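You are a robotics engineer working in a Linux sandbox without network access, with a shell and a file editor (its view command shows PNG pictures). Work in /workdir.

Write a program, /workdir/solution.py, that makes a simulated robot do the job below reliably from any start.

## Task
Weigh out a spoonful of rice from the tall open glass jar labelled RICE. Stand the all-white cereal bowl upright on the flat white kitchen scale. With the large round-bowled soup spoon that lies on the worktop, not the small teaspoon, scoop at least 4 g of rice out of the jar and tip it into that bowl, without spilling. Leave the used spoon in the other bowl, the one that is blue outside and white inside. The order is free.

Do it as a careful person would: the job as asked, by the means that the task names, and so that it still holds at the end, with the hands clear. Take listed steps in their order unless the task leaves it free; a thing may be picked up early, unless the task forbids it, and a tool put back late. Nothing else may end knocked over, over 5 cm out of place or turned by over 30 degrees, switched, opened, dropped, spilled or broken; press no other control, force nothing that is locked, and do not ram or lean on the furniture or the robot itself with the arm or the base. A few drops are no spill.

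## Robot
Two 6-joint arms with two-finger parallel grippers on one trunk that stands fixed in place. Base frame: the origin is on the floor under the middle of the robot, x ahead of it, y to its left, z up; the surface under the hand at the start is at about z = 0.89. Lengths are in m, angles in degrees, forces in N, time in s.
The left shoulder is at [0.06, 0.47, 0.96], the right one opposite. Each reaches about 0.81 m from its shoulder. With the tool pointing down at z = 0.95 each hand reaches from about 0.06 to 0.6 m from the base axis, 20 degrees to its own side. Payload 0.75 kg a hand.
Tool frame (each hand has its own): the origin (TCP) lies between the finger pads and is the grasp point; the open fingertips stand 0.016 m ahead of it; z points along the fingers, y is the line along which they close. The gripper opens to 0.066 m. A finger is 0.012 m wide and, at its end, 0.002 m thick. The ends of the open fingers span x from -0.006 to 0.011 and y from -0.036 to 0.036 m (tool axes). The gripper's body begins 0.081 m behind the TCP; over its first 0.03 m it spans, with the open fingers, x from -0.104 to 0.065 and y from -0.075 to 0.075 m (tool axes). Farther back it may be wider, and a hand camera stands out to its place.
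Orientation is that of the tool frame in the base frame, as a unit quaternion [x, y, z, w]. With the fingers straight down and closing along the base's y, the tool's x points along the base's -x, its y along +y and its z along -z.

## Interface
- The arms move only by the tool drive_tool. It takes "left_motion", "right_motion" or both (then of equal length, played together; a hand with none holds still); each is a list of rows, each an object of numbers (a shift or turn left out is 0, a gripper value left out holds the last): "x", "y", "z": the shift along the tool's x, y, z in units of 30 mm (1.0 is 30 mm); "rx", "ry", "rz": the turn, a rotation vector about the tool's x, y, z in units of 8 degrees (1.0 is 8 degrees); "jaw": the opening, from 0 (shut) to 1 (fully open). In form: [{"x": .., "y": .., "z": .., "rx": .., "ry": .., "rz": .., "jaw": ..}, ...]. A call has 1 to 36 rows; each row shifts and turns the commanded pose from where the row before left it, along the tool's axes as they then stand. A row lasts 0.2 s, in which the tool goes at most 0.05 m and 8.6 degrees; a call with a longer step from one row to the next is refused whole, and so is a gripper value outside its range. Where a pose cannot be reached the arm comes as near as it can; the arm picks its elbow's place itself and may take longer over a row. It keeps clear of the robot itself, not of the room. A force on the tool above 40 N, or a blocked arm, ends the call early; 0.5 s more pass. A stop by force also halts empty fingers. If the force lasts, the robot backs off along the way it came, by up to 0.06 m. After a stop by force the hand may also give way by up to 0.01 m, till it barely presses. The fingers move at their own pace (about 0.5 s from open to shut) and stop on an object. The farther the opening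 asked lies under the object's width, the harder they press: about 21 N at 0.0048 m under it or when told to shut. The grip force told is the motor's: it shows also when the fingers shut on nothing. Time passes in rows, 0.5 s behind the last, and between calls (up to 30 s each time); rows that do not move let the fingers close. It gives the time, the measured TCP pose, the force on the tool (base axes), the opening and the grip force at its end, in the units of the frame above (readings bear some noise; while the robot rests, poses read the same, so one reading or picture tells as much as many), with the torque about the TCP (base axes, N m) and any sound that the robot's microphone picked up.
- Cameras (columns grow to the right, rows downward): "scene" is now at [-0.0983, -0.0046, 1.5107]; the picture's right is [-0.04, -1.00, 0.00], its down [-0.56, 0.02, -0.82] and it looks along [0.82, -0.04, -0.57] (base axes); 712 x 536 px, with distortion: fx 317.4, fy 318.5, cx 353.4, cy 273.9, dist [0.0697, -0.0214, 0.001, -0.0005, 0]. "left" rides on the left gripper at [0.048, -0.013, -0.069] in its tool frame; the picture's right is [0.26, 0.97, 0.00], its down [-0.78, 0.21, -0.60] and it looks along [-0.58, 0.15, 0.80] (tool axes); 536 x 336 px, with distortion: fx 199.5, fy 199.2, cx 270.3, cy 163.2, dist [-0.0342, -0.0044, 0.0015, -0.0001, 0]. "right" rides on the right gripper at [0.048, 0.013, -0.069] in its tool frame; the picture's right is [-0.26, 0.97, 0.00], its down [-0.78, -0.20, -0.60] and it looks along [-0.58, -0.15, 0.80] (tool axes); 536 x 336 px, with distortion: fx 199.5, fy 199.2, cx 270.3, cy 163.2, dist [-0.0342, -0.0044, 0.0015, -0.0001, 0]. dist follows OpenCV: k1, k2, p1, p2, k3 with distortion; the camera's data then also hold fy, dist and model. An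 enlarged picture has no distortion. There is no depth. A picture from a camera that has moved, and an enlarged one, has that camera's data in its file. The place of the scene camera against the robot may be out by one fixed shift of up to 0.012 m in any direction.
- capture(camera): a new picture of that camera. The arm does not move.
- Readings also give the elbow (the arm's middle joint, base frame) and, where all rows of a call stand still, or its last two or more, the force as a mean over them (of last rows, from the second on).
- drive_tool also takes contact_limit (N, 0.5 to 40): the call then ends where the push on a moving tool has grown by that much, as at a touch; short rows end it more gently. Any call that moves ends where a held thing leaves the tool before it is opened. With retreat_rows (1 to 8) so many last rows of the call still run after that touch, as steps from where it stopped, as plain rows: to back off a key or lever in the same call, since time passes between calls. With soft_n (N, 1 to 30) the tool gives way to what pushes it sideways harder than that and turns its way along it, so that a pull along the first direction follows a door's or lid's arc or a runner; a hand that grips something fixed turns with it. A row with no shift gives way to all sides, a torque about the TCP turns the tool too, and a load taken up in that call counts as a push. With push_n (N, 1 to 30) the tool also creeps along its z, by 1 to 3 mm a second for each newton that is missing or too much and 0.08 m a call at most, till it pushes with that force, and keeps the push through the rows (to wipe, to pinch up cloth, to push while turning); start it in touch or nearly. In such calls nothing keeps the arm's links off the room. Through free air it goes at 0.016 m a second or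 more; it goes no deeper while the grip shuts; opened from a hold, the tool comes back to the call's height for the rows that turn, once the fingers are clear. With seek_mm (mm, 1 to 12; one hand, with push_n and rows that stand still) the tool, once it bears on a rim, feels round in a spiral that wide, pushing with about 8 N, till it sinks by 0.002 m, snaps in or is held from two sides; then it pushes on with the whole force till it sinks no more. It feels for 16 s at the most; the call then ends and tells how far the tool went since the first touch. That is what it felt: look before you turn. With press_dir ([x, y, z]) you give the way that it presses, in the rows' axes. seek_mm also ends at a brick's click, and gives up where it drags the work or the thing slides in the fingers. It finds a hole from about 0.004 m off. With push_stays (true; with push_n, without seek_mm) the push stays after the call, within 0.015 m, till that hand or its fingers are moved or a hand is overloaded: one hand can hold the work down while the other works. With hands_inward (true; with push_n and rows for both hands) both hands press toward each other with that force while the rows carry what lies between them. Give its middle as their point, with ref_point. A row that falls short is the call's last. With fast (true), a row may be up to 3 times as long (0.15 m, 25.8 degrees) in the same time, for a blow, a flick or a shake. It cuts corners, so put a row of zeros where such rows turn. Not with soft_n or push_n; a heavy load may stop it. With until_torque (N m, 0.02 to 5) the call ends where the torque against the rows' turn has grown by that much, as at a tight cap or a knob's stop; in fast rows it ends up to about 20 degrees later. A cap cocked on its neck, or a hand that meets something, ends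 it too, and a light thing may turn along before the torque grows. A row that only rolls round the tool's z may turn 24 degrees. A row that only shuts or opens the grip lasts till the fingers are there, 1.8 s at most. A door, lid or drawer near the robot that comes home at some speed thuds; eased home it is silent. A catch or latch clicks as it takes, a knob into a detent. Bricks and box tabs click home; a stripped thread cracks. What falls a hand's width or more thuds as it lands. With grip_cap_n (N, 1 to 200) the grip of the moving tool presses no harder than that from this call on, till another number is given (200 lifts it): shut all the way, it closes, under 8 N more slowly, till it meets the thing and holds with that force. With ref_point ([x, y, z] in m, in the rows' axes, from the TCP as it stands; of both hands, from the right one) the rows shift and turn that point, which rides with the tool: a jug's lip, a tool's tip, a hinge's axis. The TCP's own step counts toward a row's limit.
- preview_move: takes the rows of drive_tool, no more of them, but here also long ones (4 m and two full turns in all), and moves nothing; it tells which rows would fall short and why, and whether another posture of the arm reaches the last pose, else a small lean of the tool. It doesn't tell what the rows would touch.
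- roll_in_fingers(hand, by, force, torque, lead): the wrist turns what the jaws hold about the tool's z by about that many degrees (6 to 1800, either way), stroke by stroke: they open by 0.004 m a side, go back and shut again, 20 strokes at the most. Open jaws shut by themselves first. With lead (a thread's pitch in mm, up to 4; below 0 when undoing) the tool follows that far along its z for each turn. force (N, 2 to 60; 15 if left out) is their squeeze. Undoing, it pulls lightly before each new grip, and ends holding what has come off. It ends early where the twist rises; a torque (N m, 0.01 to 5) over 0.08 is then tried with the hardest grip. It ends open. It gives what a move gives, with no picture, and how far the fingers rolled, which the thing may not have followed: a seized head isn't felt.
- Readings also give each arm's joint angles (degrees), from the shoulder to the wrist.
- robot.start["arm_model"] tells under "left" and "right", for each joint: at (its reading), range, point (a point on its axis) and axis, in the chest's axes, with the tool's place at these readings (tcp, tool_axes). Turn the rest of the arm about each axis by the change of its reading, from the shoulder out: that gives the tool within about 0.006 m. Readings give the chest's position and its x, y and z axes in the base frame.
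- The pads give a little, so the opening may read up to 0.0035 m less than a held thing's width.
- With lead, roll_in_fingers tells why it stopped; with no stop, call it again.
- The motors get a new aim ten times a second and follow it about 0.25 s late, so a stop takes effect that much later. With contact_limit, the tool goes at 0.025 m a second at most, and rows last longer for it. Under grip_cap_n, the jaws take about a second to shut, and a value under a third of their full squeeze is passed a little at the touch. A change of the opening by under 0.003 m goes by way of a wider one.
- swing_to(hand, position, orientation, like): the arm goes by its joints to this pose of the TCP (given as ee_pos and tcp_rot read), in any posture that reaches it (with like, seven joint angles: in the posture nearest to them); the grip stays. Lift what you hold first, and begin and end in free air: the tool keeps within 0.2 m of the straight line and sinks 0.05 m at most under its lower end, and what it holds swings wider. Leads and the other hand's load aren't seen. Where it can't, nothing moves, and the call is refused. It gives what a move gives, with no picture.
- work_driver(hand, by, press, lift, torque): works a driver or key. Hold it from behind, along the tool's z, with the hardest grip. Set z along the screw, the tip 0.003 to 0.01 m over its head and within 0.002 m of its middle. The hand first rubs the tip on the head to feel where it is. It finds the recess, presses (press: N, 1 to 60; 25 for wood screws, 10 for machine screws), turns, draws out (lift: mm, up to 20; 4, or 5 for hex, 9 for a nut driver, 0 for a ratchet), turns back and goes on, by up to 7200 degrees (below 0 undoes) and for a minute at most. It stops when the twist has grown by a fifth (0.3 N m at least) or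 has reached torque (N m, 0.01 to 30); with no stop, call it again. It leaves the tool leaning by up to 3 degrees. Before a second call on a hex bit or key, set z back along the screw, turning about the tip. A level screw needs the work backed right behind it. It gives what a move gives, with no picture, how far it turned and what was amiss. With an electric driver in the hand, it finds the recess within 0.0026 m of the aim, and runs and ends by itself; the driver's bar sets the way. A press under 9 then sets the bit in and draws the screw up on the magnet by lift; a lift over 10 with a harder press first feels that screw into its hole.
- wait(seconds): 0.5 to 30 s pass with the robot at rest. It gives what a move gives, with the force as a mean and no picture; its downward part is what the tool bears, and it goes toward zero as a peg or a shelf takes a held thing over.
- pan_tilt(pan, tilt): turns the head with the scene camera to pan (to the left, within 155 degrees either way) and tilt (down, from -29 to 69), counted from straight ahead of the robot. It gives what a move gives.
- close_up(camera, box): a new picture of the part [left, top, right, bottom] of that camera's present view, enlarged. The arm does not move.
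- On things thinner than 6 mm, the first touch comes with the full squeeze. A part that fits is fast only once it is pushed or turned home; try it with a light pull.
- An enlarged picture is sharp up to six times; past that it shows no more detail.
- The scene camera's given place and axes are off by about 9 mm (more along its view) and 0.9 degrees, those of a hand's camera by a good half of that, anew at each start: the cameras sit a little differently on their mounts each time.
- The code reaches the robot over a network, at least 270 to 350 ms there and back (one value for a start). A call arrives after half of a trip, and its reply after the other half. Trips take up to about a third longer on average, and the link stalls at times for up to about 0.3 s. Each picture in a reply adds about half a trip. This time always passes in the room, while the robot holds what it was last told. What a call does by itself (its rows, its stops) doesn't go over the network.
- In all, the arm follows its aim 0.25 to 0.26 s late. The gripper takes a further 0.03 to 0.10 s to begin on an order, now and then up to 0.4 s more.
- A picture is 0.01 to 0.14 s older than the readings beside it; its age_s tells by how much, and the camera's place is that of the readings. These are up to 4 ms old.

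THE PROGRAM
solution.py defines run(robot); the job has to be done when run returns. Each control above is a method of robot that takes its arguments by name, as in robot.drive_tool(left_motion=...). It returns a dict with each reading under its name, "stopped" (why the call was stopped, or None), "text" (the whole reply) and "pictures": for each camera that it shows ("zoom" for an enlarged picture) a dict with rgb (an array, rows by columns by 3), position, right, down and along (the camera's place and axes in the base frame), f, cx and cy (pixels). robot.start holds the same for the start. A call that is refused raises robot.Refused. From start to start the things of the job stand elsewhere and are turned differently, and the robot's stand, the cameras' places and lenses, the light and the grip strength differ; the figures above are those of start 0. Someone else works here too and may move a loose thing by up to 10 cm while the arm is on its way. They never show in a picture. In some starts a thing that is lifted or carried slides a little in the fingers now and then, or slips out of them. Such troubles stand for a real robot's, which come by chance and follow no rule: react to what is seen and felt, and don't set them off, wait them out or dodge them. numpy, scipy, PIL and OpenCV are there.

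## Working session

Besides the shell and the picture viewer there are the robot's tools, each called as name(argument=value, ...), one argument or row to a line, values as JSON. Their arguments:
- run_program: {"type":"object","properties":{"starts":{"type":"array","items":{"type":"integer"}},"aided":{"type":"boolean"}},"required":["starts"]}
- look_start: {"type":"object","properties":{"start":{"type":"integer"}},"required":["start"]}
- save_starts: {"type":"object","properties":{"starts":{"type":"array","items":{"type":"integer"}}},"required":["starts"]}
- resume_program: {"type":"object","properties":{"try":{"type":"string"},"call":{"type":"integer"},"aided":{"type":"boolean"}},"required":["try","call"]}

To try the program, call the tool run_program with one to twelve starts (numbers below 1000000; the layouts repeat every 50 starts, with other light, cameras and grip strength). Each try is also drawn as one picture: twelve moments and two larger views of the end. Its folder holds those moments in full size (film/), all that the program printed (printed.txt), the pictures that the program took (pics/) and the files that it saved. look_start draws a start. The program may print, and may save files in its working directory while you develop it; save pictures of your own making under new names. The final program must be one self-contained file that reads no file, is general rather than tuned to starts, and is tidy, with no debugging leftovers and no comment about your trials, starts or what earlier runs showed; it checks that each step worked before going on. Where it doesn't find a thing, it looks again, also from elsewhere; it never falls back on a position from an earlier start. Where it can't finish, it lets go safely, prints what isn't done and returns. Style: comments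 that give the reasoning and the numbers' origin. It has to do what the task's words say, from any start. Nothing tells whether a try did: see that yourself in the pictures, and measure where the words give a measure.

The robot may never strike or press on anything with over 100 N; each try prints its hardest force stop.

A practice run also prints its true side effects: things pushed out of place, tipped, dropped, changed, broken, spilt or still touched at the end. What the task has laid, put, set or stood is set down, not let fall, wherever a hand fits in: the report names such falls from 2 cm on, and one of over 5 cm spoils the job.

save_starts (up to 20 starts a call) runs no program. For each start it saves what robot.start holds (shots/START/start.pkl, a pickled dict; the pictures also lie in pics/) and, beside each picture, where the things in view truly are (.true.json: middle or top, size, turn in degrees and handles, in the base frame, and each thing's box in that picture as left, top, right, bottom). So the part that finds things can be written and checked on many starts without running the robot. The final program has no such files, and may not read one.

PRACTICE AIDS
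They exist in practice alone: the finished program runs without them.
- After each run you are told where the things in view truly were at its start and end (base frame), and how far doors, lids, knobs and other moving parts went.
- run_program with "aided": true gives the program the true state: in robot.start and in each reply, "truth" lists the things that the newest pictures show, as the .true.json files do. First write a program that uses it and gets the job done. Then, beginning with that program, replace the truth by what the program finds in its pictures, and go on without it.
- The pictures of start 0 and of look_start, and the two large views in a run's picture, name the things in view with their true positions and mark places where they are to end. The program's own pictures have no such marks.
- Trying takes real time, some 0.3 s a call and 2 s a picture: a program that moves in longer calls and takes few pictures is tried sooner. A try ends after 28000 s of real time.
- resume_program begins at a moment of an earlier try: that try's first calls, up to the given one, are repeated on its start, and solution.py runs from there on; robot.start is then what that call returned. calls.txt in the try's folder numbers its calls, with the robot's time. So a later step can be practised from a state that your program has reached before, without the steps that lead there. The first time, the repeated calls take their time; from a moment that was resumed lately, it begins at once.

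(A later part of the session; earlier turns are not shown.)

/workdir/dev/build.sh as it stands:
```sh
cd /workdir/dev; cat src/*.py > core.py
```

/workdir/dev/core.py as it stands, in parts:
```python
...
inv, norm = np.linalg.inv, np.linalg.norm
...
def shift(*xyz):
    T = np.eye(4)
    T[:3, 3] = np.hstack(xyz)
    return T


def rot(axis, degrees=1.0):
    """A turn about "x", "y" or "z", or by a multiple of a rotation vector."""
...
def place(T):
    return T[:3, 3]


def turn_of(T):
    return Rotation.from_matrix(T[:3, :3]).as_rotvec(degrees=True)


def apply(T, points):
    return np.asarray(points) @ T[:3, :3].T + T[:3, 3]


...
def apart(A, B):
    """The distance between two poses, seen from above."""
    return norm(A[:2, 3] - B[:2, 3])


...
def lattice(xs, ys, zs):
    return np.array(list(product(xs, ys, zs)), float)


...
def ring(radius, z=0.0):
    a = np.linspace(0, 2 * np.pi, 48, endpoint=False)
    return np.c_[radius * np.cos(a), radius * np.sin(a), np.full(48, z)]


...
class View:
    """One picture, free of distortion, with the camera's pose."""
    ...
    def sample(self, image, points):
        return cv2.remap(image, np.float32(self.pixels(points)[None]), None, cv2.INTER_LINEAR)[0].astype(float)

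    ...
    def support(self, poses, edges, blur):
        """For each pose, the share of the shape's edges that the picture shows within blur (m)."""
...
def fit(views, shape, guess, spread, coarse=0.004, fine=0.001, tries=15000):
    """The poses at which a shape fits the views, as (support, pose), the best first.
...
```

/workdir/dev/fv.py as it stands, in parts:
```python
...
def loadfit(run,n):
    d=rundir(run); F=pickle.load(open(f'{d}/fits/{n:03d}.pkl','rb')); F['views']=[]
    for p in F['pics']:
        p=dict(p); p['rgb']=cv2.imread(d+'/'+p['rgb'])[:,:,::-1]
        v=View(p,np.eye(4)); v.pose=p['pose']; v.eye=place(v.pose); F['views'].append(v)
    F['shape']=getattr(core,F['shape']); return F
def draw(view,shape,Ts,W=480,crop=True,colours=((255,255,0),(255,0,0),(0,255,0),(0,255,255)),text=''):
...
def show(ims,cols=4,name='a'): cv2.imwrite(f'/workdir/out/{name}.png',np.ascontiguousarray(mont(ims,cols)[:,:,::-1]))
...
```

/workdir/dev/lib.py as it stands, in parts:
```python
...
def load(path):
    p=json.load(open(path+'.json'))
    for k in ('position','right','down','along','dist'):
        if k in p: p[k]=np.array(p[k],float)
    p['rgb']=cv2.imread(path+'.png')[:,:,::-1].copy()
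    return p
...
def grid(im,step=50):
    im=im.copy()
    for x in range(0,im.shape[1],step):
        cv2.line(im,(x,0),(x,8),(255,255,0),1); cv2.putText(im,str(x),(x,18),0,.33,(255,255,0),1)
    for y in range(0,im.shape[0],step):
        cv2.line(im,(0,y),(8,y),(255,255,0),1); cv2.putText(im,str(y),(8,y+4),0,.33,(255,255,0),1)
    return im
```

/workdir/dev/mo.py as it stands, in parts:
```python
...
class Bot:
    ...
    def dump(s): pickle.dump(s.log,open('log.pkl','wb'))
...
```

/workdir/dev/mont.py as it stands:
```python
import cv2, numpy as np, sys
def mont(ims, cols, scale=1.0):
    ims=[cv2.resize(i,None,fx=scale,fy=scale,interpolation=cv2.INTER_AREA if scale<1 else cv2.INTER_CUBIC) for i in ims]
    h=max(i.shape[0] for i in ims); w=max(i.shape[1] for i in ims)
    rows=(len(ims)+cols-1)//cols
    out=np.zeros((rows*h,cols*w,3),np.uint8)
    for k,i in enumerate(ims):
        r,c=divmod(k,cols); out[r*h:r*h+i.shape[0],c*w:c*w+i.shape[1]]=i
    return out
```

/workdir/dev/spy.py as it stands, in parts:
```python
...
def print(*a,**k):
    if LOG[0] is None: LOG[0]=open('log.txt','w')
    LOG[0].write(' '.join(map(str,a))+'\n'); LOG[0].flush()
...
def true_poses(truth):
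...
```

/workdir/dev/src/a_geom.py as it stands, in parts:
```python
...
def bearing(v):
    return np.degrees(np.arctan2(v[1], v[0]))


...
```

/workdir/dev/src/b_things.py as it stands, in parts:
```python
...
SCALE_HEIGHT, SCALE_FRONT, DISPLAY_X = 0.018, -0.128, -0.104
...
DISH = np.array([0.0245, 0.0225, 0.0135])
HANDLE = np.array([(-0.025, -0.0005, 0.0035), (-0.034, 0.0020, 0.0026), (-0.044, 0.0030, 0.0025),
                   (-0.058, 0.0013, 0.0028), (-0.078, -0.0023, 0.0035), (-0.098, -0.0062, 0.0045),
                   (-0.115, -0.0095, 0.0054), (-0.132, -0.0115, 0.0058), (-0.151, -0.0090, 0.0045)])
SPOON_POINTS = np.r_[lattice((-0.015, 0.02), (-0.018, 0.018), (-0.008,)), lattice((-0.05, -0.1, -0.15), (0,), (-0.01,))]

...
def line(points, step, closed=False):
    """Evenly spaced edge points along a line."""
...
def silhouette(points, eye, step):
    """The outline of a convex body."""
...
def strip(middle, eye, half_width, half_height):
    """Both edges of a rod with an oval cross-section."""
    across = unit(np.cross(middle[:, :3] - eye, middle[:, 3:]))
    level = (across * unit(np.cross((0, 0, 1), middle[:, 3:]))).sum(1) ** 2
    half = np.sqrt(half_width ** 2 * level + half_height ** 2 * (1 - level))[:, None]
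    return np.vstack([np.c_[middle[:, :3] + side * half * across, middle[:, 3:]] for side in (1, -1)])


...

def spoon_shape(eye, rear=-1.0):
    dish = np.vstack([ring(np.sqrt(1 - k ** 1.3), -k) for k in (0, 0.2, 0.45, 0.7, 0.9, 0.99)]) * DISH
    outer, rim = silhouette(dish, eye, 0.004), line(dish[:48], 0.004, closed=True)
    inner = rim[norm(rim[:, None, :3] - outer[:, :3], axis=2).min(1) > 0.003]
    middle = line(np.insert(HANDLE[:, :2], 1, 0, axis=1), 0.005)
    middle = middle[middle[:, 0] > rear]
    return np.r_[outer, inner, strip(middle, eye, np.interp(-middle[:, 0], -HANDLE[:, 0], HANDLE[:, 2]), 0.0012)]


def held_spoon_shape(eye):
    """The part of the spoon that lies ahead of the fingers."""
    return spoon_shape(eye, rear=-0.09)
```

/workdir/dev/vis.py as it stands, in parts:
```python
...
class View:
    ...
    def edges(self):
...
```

View /workdir/out/a.png

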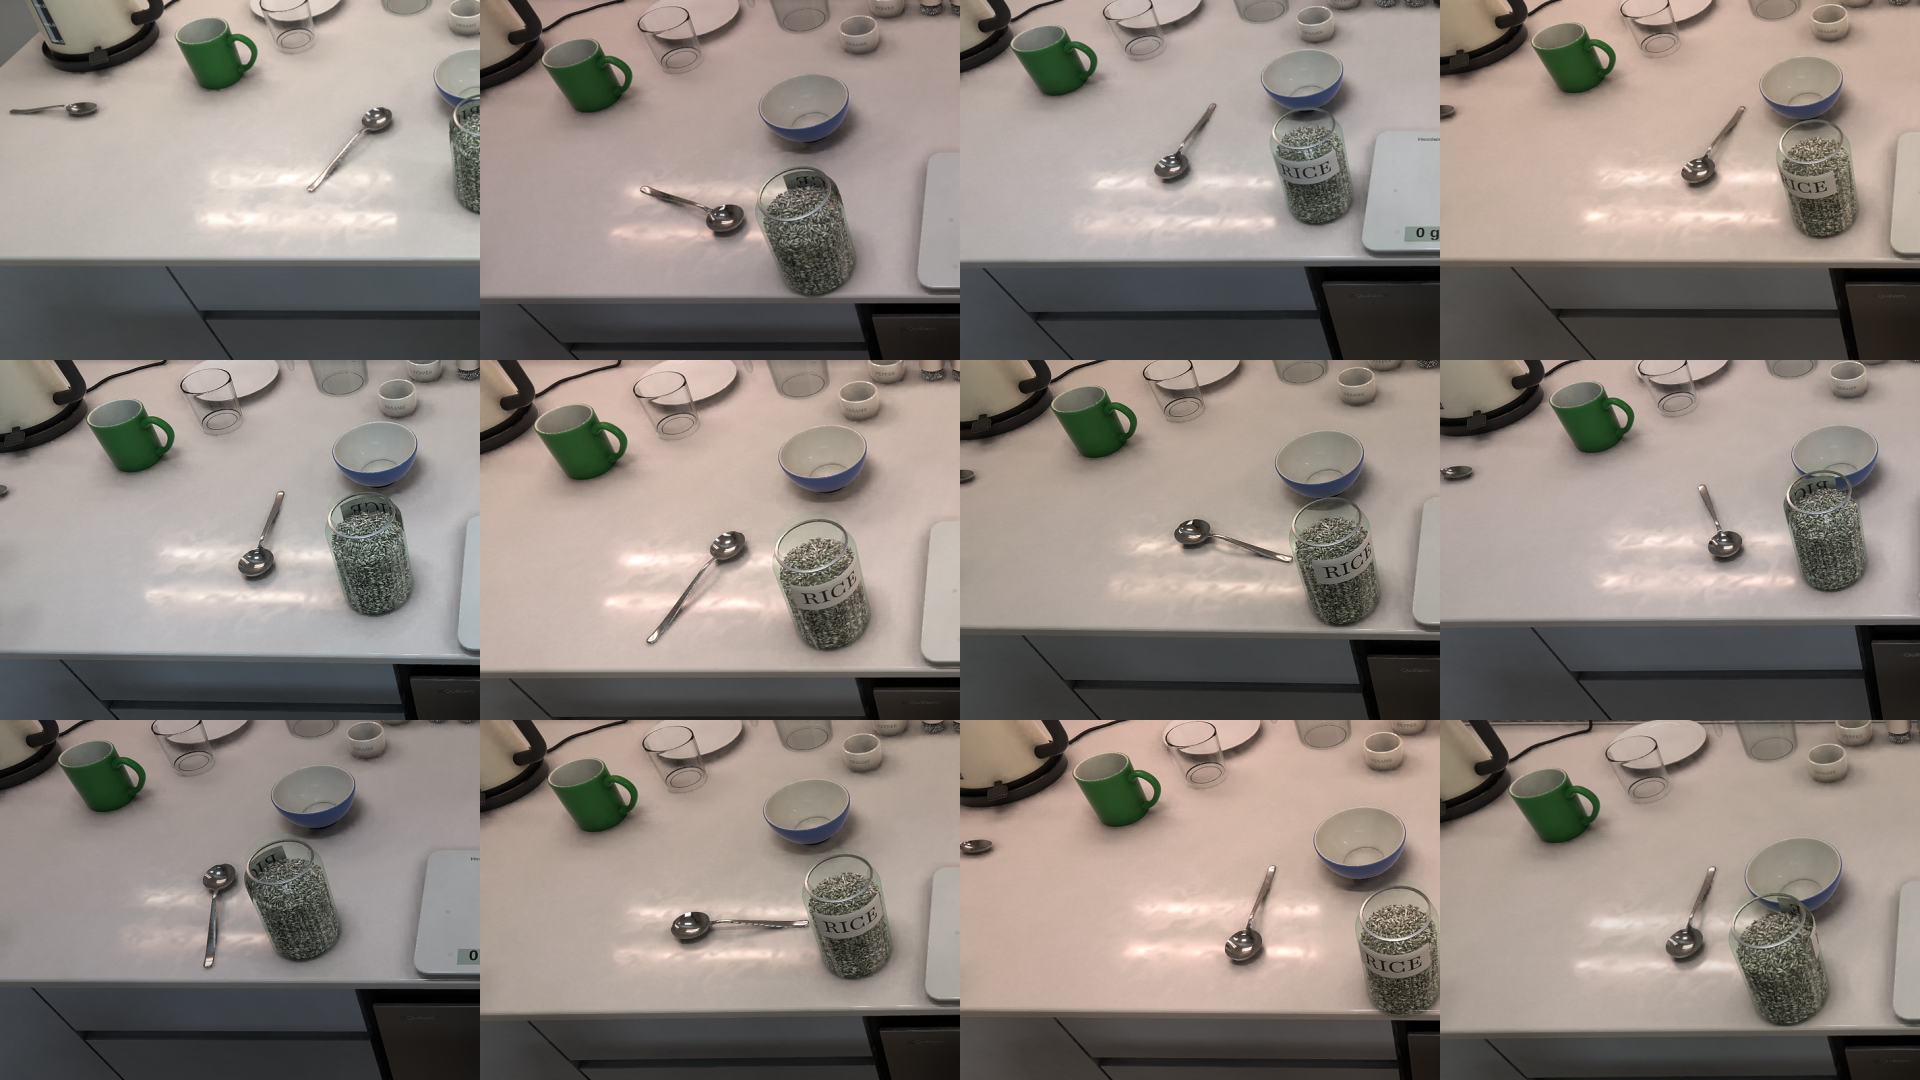

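View /workdir/out/b.png

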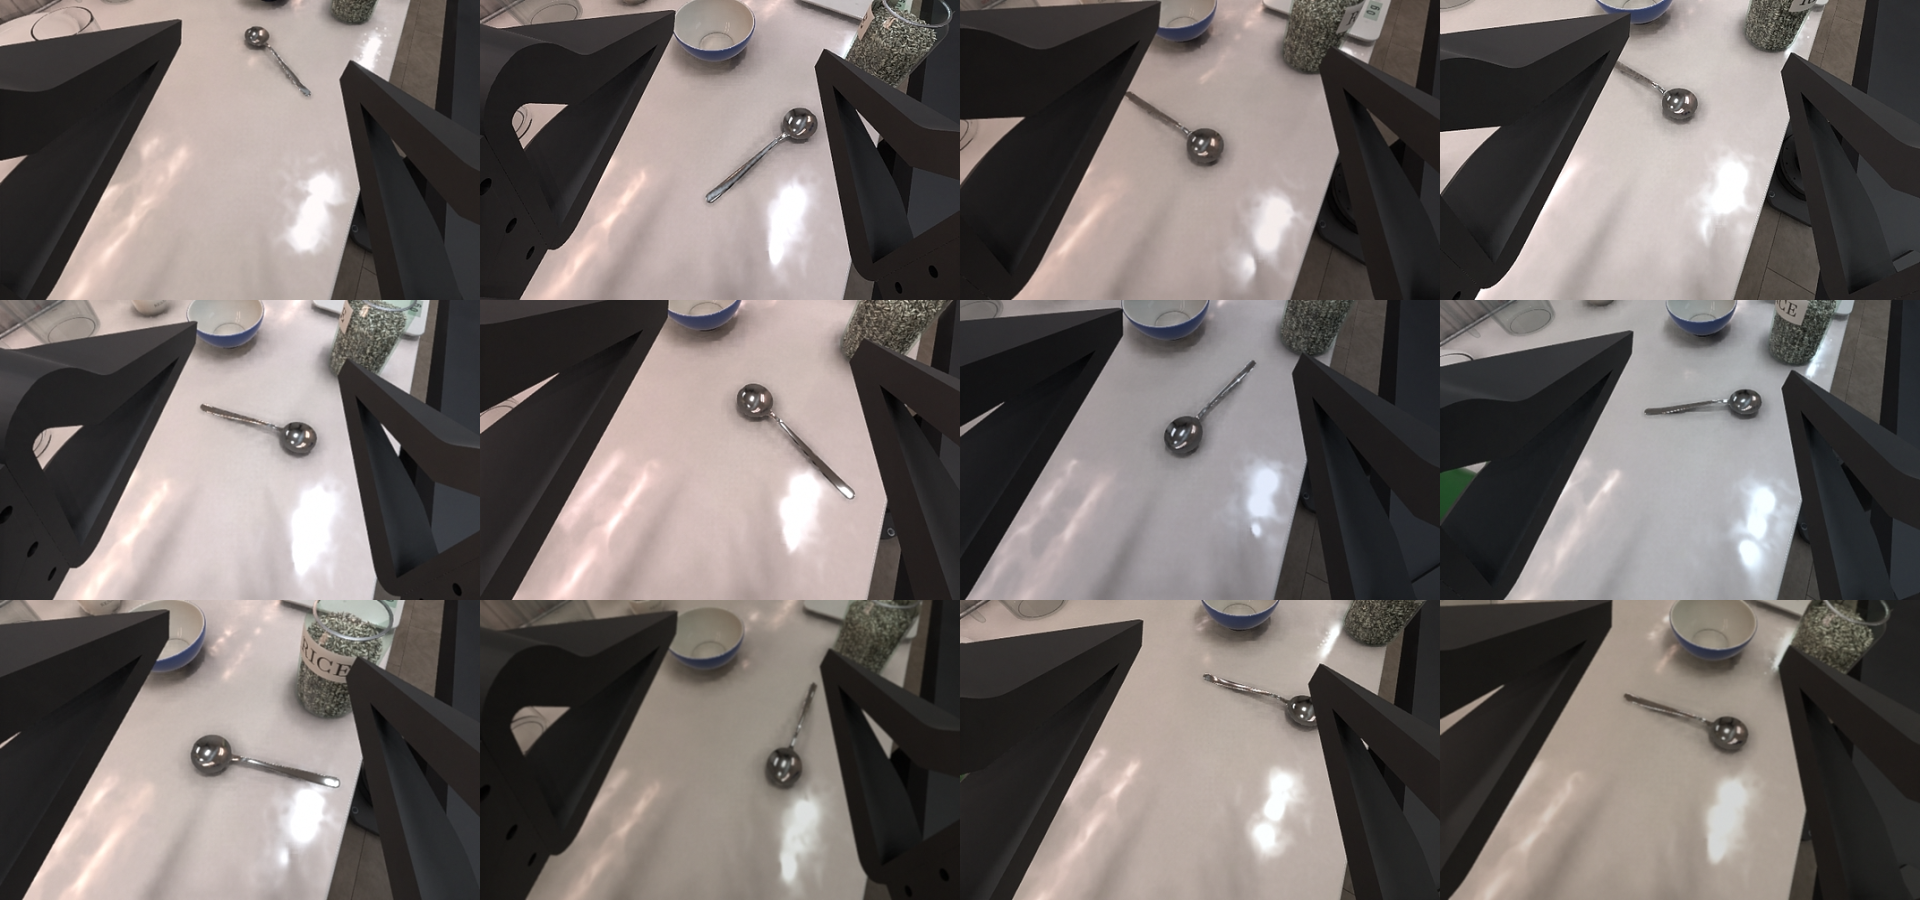

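```bash
cd /workdir/dev; cat > s1.py <<'EOF'
import glob,pickle,core,spy,time
from core import *
from fv import draw,show
np.set_printoptions(precision=1,suppress=True,linewidth=200)
def views(names):
    for d in sorted(glob.glob('/workdir/runs/018_*')):
        o=pickle.load(open(d+'/out.pkl','rb'))
        for n in names:
            p=dict(o[n]); p['rgb']=cv2.imread(d+'/'+p['rgb'])[:,:,::-1]
            yield d[-3:],n,View(p,np.eye(4)),spy.true_poses(o['wide']['truth'])
def contrast(view,T):
    on=np.r_[ring(0.016,-.003)[::3],lattice(np.linspace(-.06,-.14,9),(0,),(-.005,))]
    off=np.r_[ring(0.034,-.01)[::3],lattice(np.linspace(-.06,-.14,9),(-.018,.018),(-.01,))]
    g=[np.median(view.sample(view.rgb,apply(T,p)).mean(1)) for p in(on,off)]
    return g[0]/(g[1]+1)
if __name__=='__main__':
  ims=[];out=[]
  for s,n,v,tp in views(['half','hand']):
    t=time.time(); res=fit([v],spoon_shape,shift(.47,.3,.9035),(.25,.3,0,0,0,180),coarse=.007,fine=.002,tries=120000)
    G=tp['spoon'][0]
    print(s,n,[(round(a,2),int(1000*apart(T,G)),round(contrast(v,T),2)) for a,T in res[:5]],round(time.time()-t,1))
    T=min(res,key=lambda r:apart(r[1],G)+.001*abs(turn_of(inv(G)@r[1])[2]))[1]
    a,T=fit([v],spoon_shape,T,(.03,.03,.03,6,6,8))[0]; print('    ',round(a,2),(place(T)-place(G))*1000,turn_of(inv(G)@T)); out.append((s,n,T))
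    ims.append(draw(v,spoon_shape,[T],320,text=f'{s} {a:.2f}'))
  show(ims,6); pickle.dump(out,open('/workdir/out/sp.pkl','wb'))
EOF
python3 s1.py | sed 's/np.float64//g'
```

```text
100 half [(0.74, 10, (0.45)), (0.53, 141, (1.11)), (0.52, 164, (1.01)), (0.51, 185, (1.0)), (0.47, 147, (1.08))] 1.0
     0.65 [13.5 12.4 -8.4] [ 1.9 -5.9 -4.8]
100 hand [(0.52, 40, (0.45)), (0.43, 197, (1.03)), (0.43, 197, (1.03)), (0.41, 178, (1.03)), (0.36, 147, (0.46))] 1.2
     0.61 [-13.7   2.4 -29.6] [ 1.1 -0.  -0.5]
102 half [(0.88, 9, (0.38)), (0.68, 395, (0.9)), (0.63, 396, (0.98)), (0.62, 394, (0.92)), (0.58, 9, (0.42))] 1.3
     0.79 [ 2.1 13.4 -7.8] [-2.7 -0.8 -0.1]
102 hand [(0.81, 4, (0.52)), (0.64, 301, (4.87)), (0.45, 338, (1.03)), (0.45, 338, (1.04)), (0.43, 319, (0.47))] 1.2
     0.73 [ 3.5 -7.1 -7.2] [-2.   2.4 -0.9]
110 half [(0.75, 8, (0.48)), (0.63, 402, (3.25)), (0.6, 30, (0.59)), (0.58, 8, (0.49)), (0.57, 318, (1.13))] 1.3
     0.7 [ 15.2  22.7 -24.8] [-3.1 -0.6  0.5]
110 hand [(0.79, 20, (0.46)), (0.4, 306, (1.03)), (0.4, 306, (1.01)), (0.34, 287, (0.69)), (0.31, 291, (0.87))] 1.1
     0.74 [-14.6 -14.1  -3.1] [-4.8 -4.7 -5.7]
112 half [(0.74, 8, (0.47)), (0.58, 9, (0.45)), (0.57, 346, (1.16)), (0.55, 35, (0.61)), (0.46, 90, (1.38))] 1.3
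     0.7 [  9.6   3.8 -18.4] [-3.9 -1.5  1.2]
112 hand [(0.69, 31, (0.52)), (0.53, 234, (0.92)), (0.53, 265, (1.02)), (0.47, 265, (1.02)), (0.43, 233, (0.98))] 1.4
     0.63 [25.4 -0.7 14.2] [-2.2 -5.8 -3.3]
116 half [(0.79, 17, (0.43)), (0.66, 339, (0.88)), (0.66, 17, (0.43)), (0.64, 339, (0.87)), (0.54, 145, (0.97))] 1.5
     0.74 [  9.5  -7.6 -17.5] [-2.7 -2.2 -0.6]
116 hand [(0.66, 10, (0.49)), (0.55, 11, (0.52)), (0.4, 247, (1.34)), (0.4, 288, (1.02)), (0.39, 289, (1.01))] 1.2
     0.59 [ -0.3  -0.9 -21. ] [-2.  -4.4 -2.7]
117 half [(0.85, 21, (0.42)), (0.63, 312, (1.05)), (0.6, 311, (0.94)), (0.56, 310, (0.99)), (0.53, 189, (0.98))] 1.1
     0.74 [-13.1  12.8  -8.3] [-0.2 -5.8 -4.8]
117 hand [(0.77, 25, (0.46)), (0.51, 206, (0.99)), (0.4, 299, (0.83)), (0.4, 299, (0.85)), (0.38, 297, (0.95))] 1.2
     0.74 [ -1.3 -13.1  20.2] [-5.6  0.2 -3. ]
121 half [(0.88, 17, (0.4)), (0.53, 118, (2.04)), (0.52, 293, (0.86)), (0.52, 293, (0.85)), (0.48, 294, (0.91))] 1.1
     0.77 [ -1.4   6.5 -17.6] [-4.5 -3.   0.5]
121 hand [(0.8, 21, (0.55)), (0.5, 384, (1.04)), (0.48, 144, (0.57)), (0.45, 165, (0.67)), (0.38, 293, (0.8))] 1.5
     0.73 [15.2 12.7 12.1] [-4.1 -3.1  3.9]
124 half [(0.81, 13, (0.45)), (0.59, 258, (1.16)), (0.59, 270, (1.16)), (0.55, 13, (0.39)), (0.48, 13, (0.42))] 1.7
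     0.78 [ 0.4 14.6 -3.3] [-1.7 -2.7  0.5]
124 hand [(0.66, 28, (0.5)), (0.49, 174, (2.29)), (0.41, 246, (1.02)), (0.37, 200, (0.77)), (0.35, 218, (0.34))] 1.5
     0.69 [-16.3  -0.7 -26.7] [-5.9 -4.8 -2.3]
139 half [(0.86, 6, (0.42)), (0.6, 4, (0.54)), (0.55, 342, (0.85)), (0.54, 49, (1.58)), (0.5, 170, (0.97))] 1.2
     0.77 [ 3.  -1.6 -5.8] [-0.9 -1.3 -0.5]
139 hand [(0.77, 5, (0.44)), (0.46, 251, (1.03)), (0.35, 278, (0.55)), (0.35, 301, (1.03)), (0.34, 279, (0.98))] 1.1
     0.64 [-1.2  6.9  4.9] [-5.5 -2.7  1. ]
142 half [(0.88, 5, (0.38)), (0.65, 357, (0.98)), (0.64, 358, (0.92)), (0.59, 126, (1.12)), (0.59, 4, (0.4))] 1.5
     0.74 [ 19.2  15.3 -18.9] [-3.2 -3.5  3.3]
142 hand [(0.74, 9, (0.48)), (0.36, 338, (1.03)), (0.36, 338, (1.02)), (0.35, 337, (1.12)), (0.3, 318, (0.8))] 1.2
     0.61 [ -9.4  -6.4 -23.8] [-2.1 -3.  -2.7]
145 half [(0.83, 12, (0.46)), (0.8, 11, (0.51)), (0.64, 403, (0.97)), (0.61, 404, (0.93)), (0.57, 13, (0.45))] 1.1
     0.75 [  2.2 -13.2   1.2] [-3.3 -1.2  0.5]
145 hand [(0.58, 4, (0.51)), (0.58, 4, (0.49)), (0.49, 204, (0.7)), (0.43, 356, (1.02)), (0.43, 356, (1.02))] 1.2
     0.44 [  0.9 -24.7 -29.8] [ 1.8 -2.  -1.1]
148 half [(0.79, 24, (0.46)), (0.65, 24, (0.43)), (0.64, 344, (0.98)), (0.62, 344, (0.92)), (0.56, 158, (1.32))] 1.4
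     0.73 [-21.   -8.5  -1.5] [-1.8 -3.1  2. ]
148 hand [(0.73, 29, (0.48)), (0.62, 33, (0.5)), (0.46, 153, (0.78)), (0.4, 348, (0.79)), (0.39, 279, (0.89))] 1.5
     0.6 [27.7 10.9 -3.9] [-0.5 -0.4 -0.5]
```

View /workdir/out/a.png

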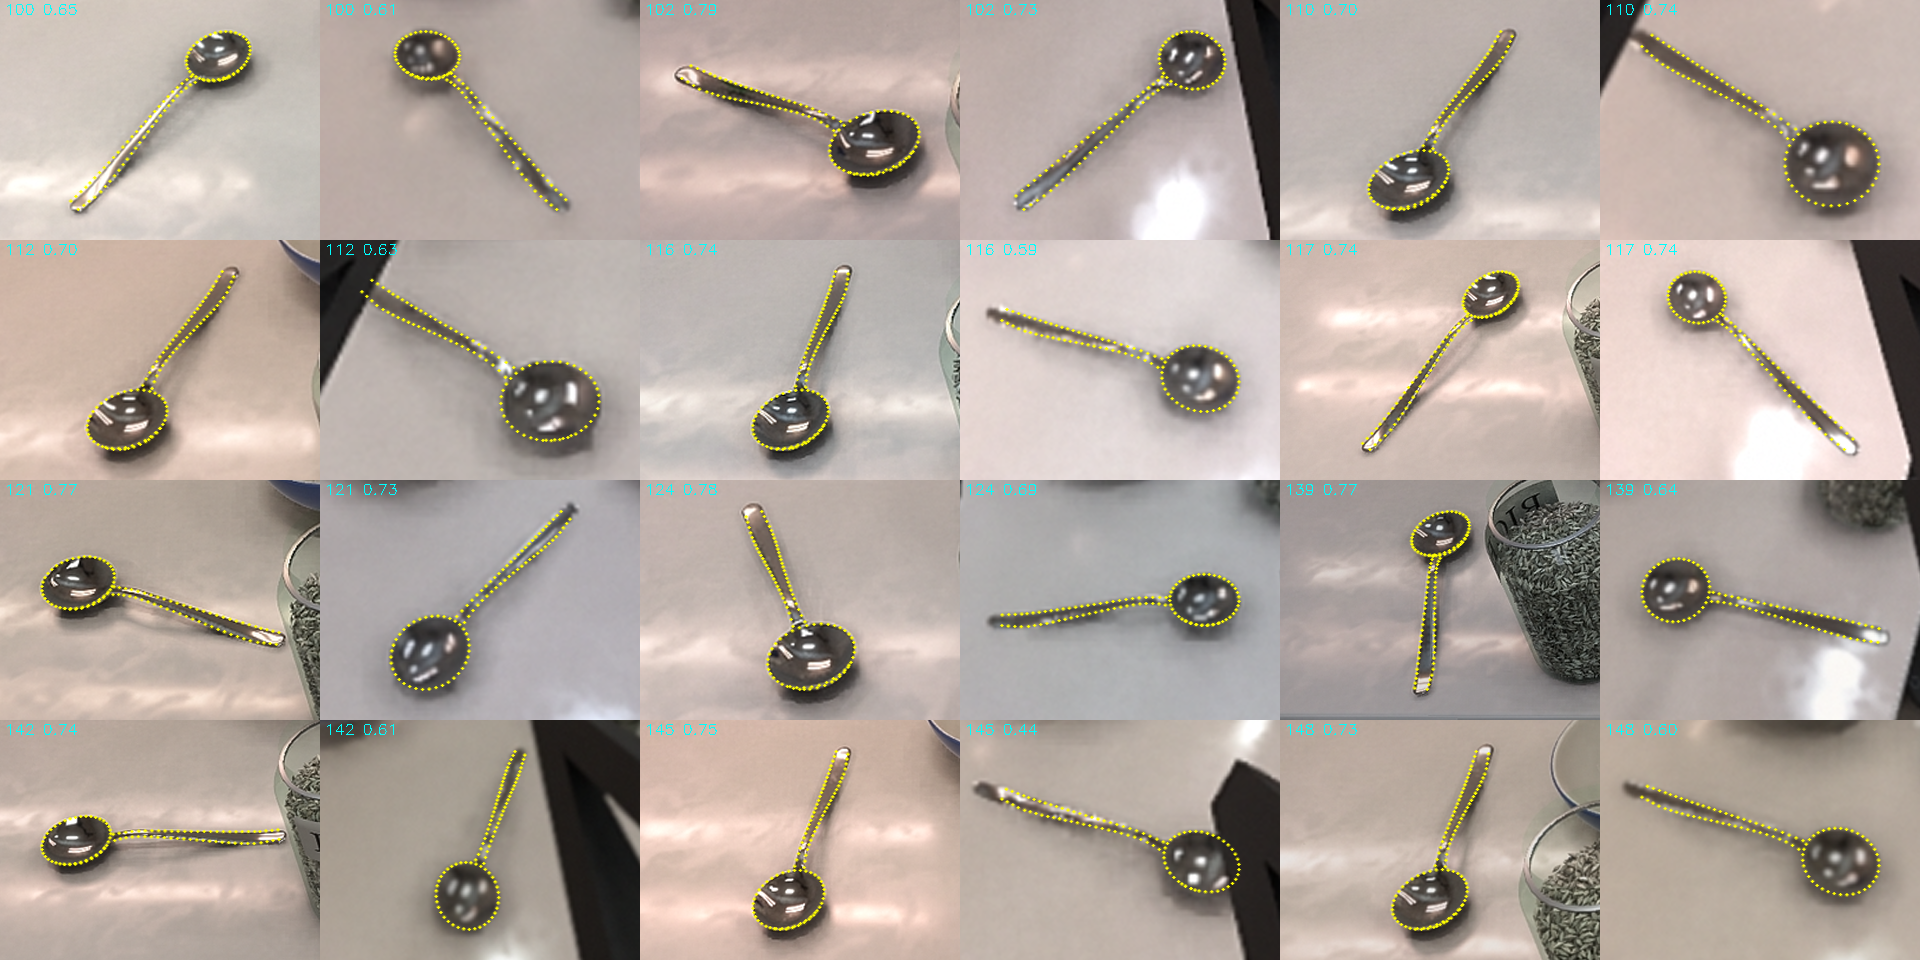

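```bash
cd /workdir/dev; python3 - <<'EOF'
s=open('src/b_things.py').read()
a=s[s.index('def spoon_shape'):s.index('def held_spoon_shape')]
b='''def spoon_shape(eye):
    dish = np.vstack([ring(np.sqrt(1 - k ** 1.3), -k) for k in (0, 0.2, 0.45, 0.7, 0.9, 0.99)]) * DISH
    outer, rim = silhouette(dish, eye, 0.004), line(dish[:48], 0.004, closed=True)
    inner = rim[norm(rim[:, None, :3] - outer[:, :3], axis=2).min(1) > 0.003]
    middle = line(np.insert(HANDLE[:, :2], 1, 0, axis=1), 0.005)
    sides = strip(middle, eye, np.interp(-middle[:, 0], -HANDLE[:, 0], HANDLE[:, 2]), 0.0012)
    end = line(ring(HANDLE[-1, 2])[14:35] + np.insert(HANDLE[-1, :2], 1, 0), 0.002)
    return np.r_[outer, inner, sides, end]


'''
s=s.replace(a,b).replace('''    return spoon_shape(eye, rear=-0.09)''','''    edges = spoon_shape(eye)
    return edges[edges[:, 0] > -0.09]''').replace('(-0.151, -0.0090, 0.0045)','(-0.148, -0.0090, 0.0048)')
open('src/b_things.py','w').write(s)
EOF
sh build.sh; cat > s2.py <<'EOF'
from s1 import *
from scipy.optimize import minimize
np.set_printoptions(precision=4,suppress=True,linewidth=200)
P={(s,n):T for s,n,T in pickle.load(open('/workdir/out/sp.pkl','rb'))}
D=[]
for s,n,v,tp in views(['half','handzoom']):
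    if n=='half':
        T=P[s,n]; ray=place(T)-v.eye; T=shift(v.eye+ray*(.9035-v.eye[2])/ray[2])@rot('z',bearing(T[:2,0])); D.append([v,T,(.004,.004,0,0,0,3)])
    elif s not in('145','112','110'): D.append([v,fit([v],spoon_shape,P[s,'hand'],(.02,.02,.02,5,5,5))[0][1],(.008,.008,.008,3,3,3)])
x0=np.r_[DISH[:2],HANDLE[:,1],HANDLE[:,2],HANDLE[-1,0]]*1000
def setx(x):
    x=x/1000; DISH[:2]=x[:2]; HANDLE[:,1]=x[2:11]; HANDLE[:,2]=x[11:20]; HANDLE[-1,0]=x[20]
def cost(x,blur):
    setx(x); return -np.mean([v.support(T[None],spoon_shape(apply(inv(T),v.eye)),blur)[0] for v,T,_ in D])+2e-4*((x-x0)**2).sum()
x=x0.copy()
for it in range(5):
    setx(x); sup=[]
    for d in D: a,d[1]=fit([d[0]],spoon_shape,d[1],d[2],coarse=.002,tries=300)[0]; sup.append(a)
    best=cost(x,.001)
    for step in (.6,.3):
      for j in range(21):
        for sg in(1,-1):
            while True:
                y=x.copy(); y[j]+=sg*step*(.5 if j<2 or 11<=j<20 else 1); c=cost(y,.001)
                if c<best: best,x=c,y
                else: break
    setx(x); print(it,np.mean(sup),best,x.round(1),flush=True)
for v,T,sp in D[::1]:
    if sp[2]==0:
        a,U=fit([v],spoon_shape,T,(.03,.03,.03,8,8,8))[0]; print(round(a,2),round((U[2,3]-T[2,3])*1000),turn_of(inv(T)@U).round(1))
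EOF
time python3 s2.py
```

```text
0 0.6738861856006441 -0.6838636853370667 [  24.    22.5    1.     2.     3.     1.6   -2.3   -6.2  -10.1  -11.5  -10.8    3.4    2.6    2.8    2.8    3.6    4.4    5.7    5.9    5.  -147.4]
1 0.6991646857488722 -0.6988194273910523 [  24.    22.5    1.     2.3    3.3    1.6   -2.3   -5.9  -10.1  -11.8  -11.1    3.5    2.6    2.8    2.6    3.6    4.4    5.6    5.9    5.  -147.1]
2 0.7018133572169712 -0.7001116297531128 [  24.    22.5    1.     2.3    3.3    1.9   -2.3   -5.9  -10.1  -12.1  -11.1    3.4    2.6    2.8    2.6    3.5    4.4    5.6    5.9    4.8 -147.1]
3 0.7021447732335045 -0.7005142929992676 [  24.    22.5    1.     2.3    3.3    1.9   -2.3   -5.9  -10.1  -12.1  -11.1    3.4    2.6    2.8    2.6    3.5    4.4    5.4    5.9    4.8 -146.8]
4 0.703213768345969 -0.7008900406799317 [  24.    22.5    1.     2.3    3.3    1.9   -2.3   -5.9  -10.1  -12.1  -11.1    3.4    2.6    2.8    2.6    3.5    4.4    5.4    5.9    4.8 -146.8]
0.66 -11 [ 2.4 -7.8 -5.9]
0.82 -13 [-1.5  1.4  0.4]
0.72 -28 [-4.   1.2 -1.2]
0.73 -15 [-3.6  0.6 -0.8]
0.76 -8 [-1.3 -0.5  0. ]
0.76 -12 [ 1.3 -5.9 -4.7]
0.77 -16 [-3.5 -5.1  3. ]
0.78 0 [-3.3 -0.  -0.3]
0.76 -11 [-0.8 -3.9 -1.6]
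0.74 -19 [-3.9 -7.8  6.1]
0.77 6 [-1.1 -0.2  0.1]
0.74 1 [-0.3 -1.4  1. ]
real	1m0.267s
user	1m0.288s
sys	0m2.436s
```

```bash
cd /workdir/dev; python3 - <<'EOF'
s=open('src/b_things.py').read()
a=s[s.index('DISH = '):s.index('SPOON_POINTS')]
s=s.replace(a,'''DISH = np.array([0.024, 0.0225, 0.0135])
HANDLE = np.array([(-0.025, 0.0010, 0.0034), (-0.034, 0.0023, 0.0026), (-0.044, 0.0033, 0.0026),
                   (-0.058, 0.0019, 0.0027), (-0.078, -0.0023, 0.0035), (-0.098, -0.0059, 0.0044),
                   (-0.115, -0.0101, 0.0054), (-0.132, -0.0121, 0.0059), (-0.147, -0.0111, 0.0048)])
''')
open('src/b_things.py','w').write(s)
EOF
sh build.sh; cat > d1.py <<'EOF'
from fv import *
from PIL import Image,ImageDraw,ImageFont
def crop(v,T):
    pts=apply(T,lattice(DISPLAY_X+np.linspace(.012,-.012,96),np.linspace(.03,-.03,240),(0,)))
    return v.sample(v.rgb,pts).reshape(96,240,3)
if __name__=='__main__':
    ims=[]
    for d in sorted(glob.glob('/workdir/runs/017_*')):
        import fv; fv.rundir=lambda r:d
        for n in (81,2):
            F=loadfit(0,n); ims.append(crop(F['views'][0],F['res'][0][1]).astype(np.uint8))
    for t in ('01234','56789'):
        im=Image.new('RGB',(240,96),(120,130,120)); ImageDraw.Draw(im).text((5,0),t,font=ImageFont.load_default(72),fill=0,stroke_width=2); ims.append(np.array(im))
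    from lib import grid
    show([grid(cv2.resize(i,None,fx=2,fy=2),40) for i in ims],3)
EOF
python3 d1.py
```

```text
(no output)
```

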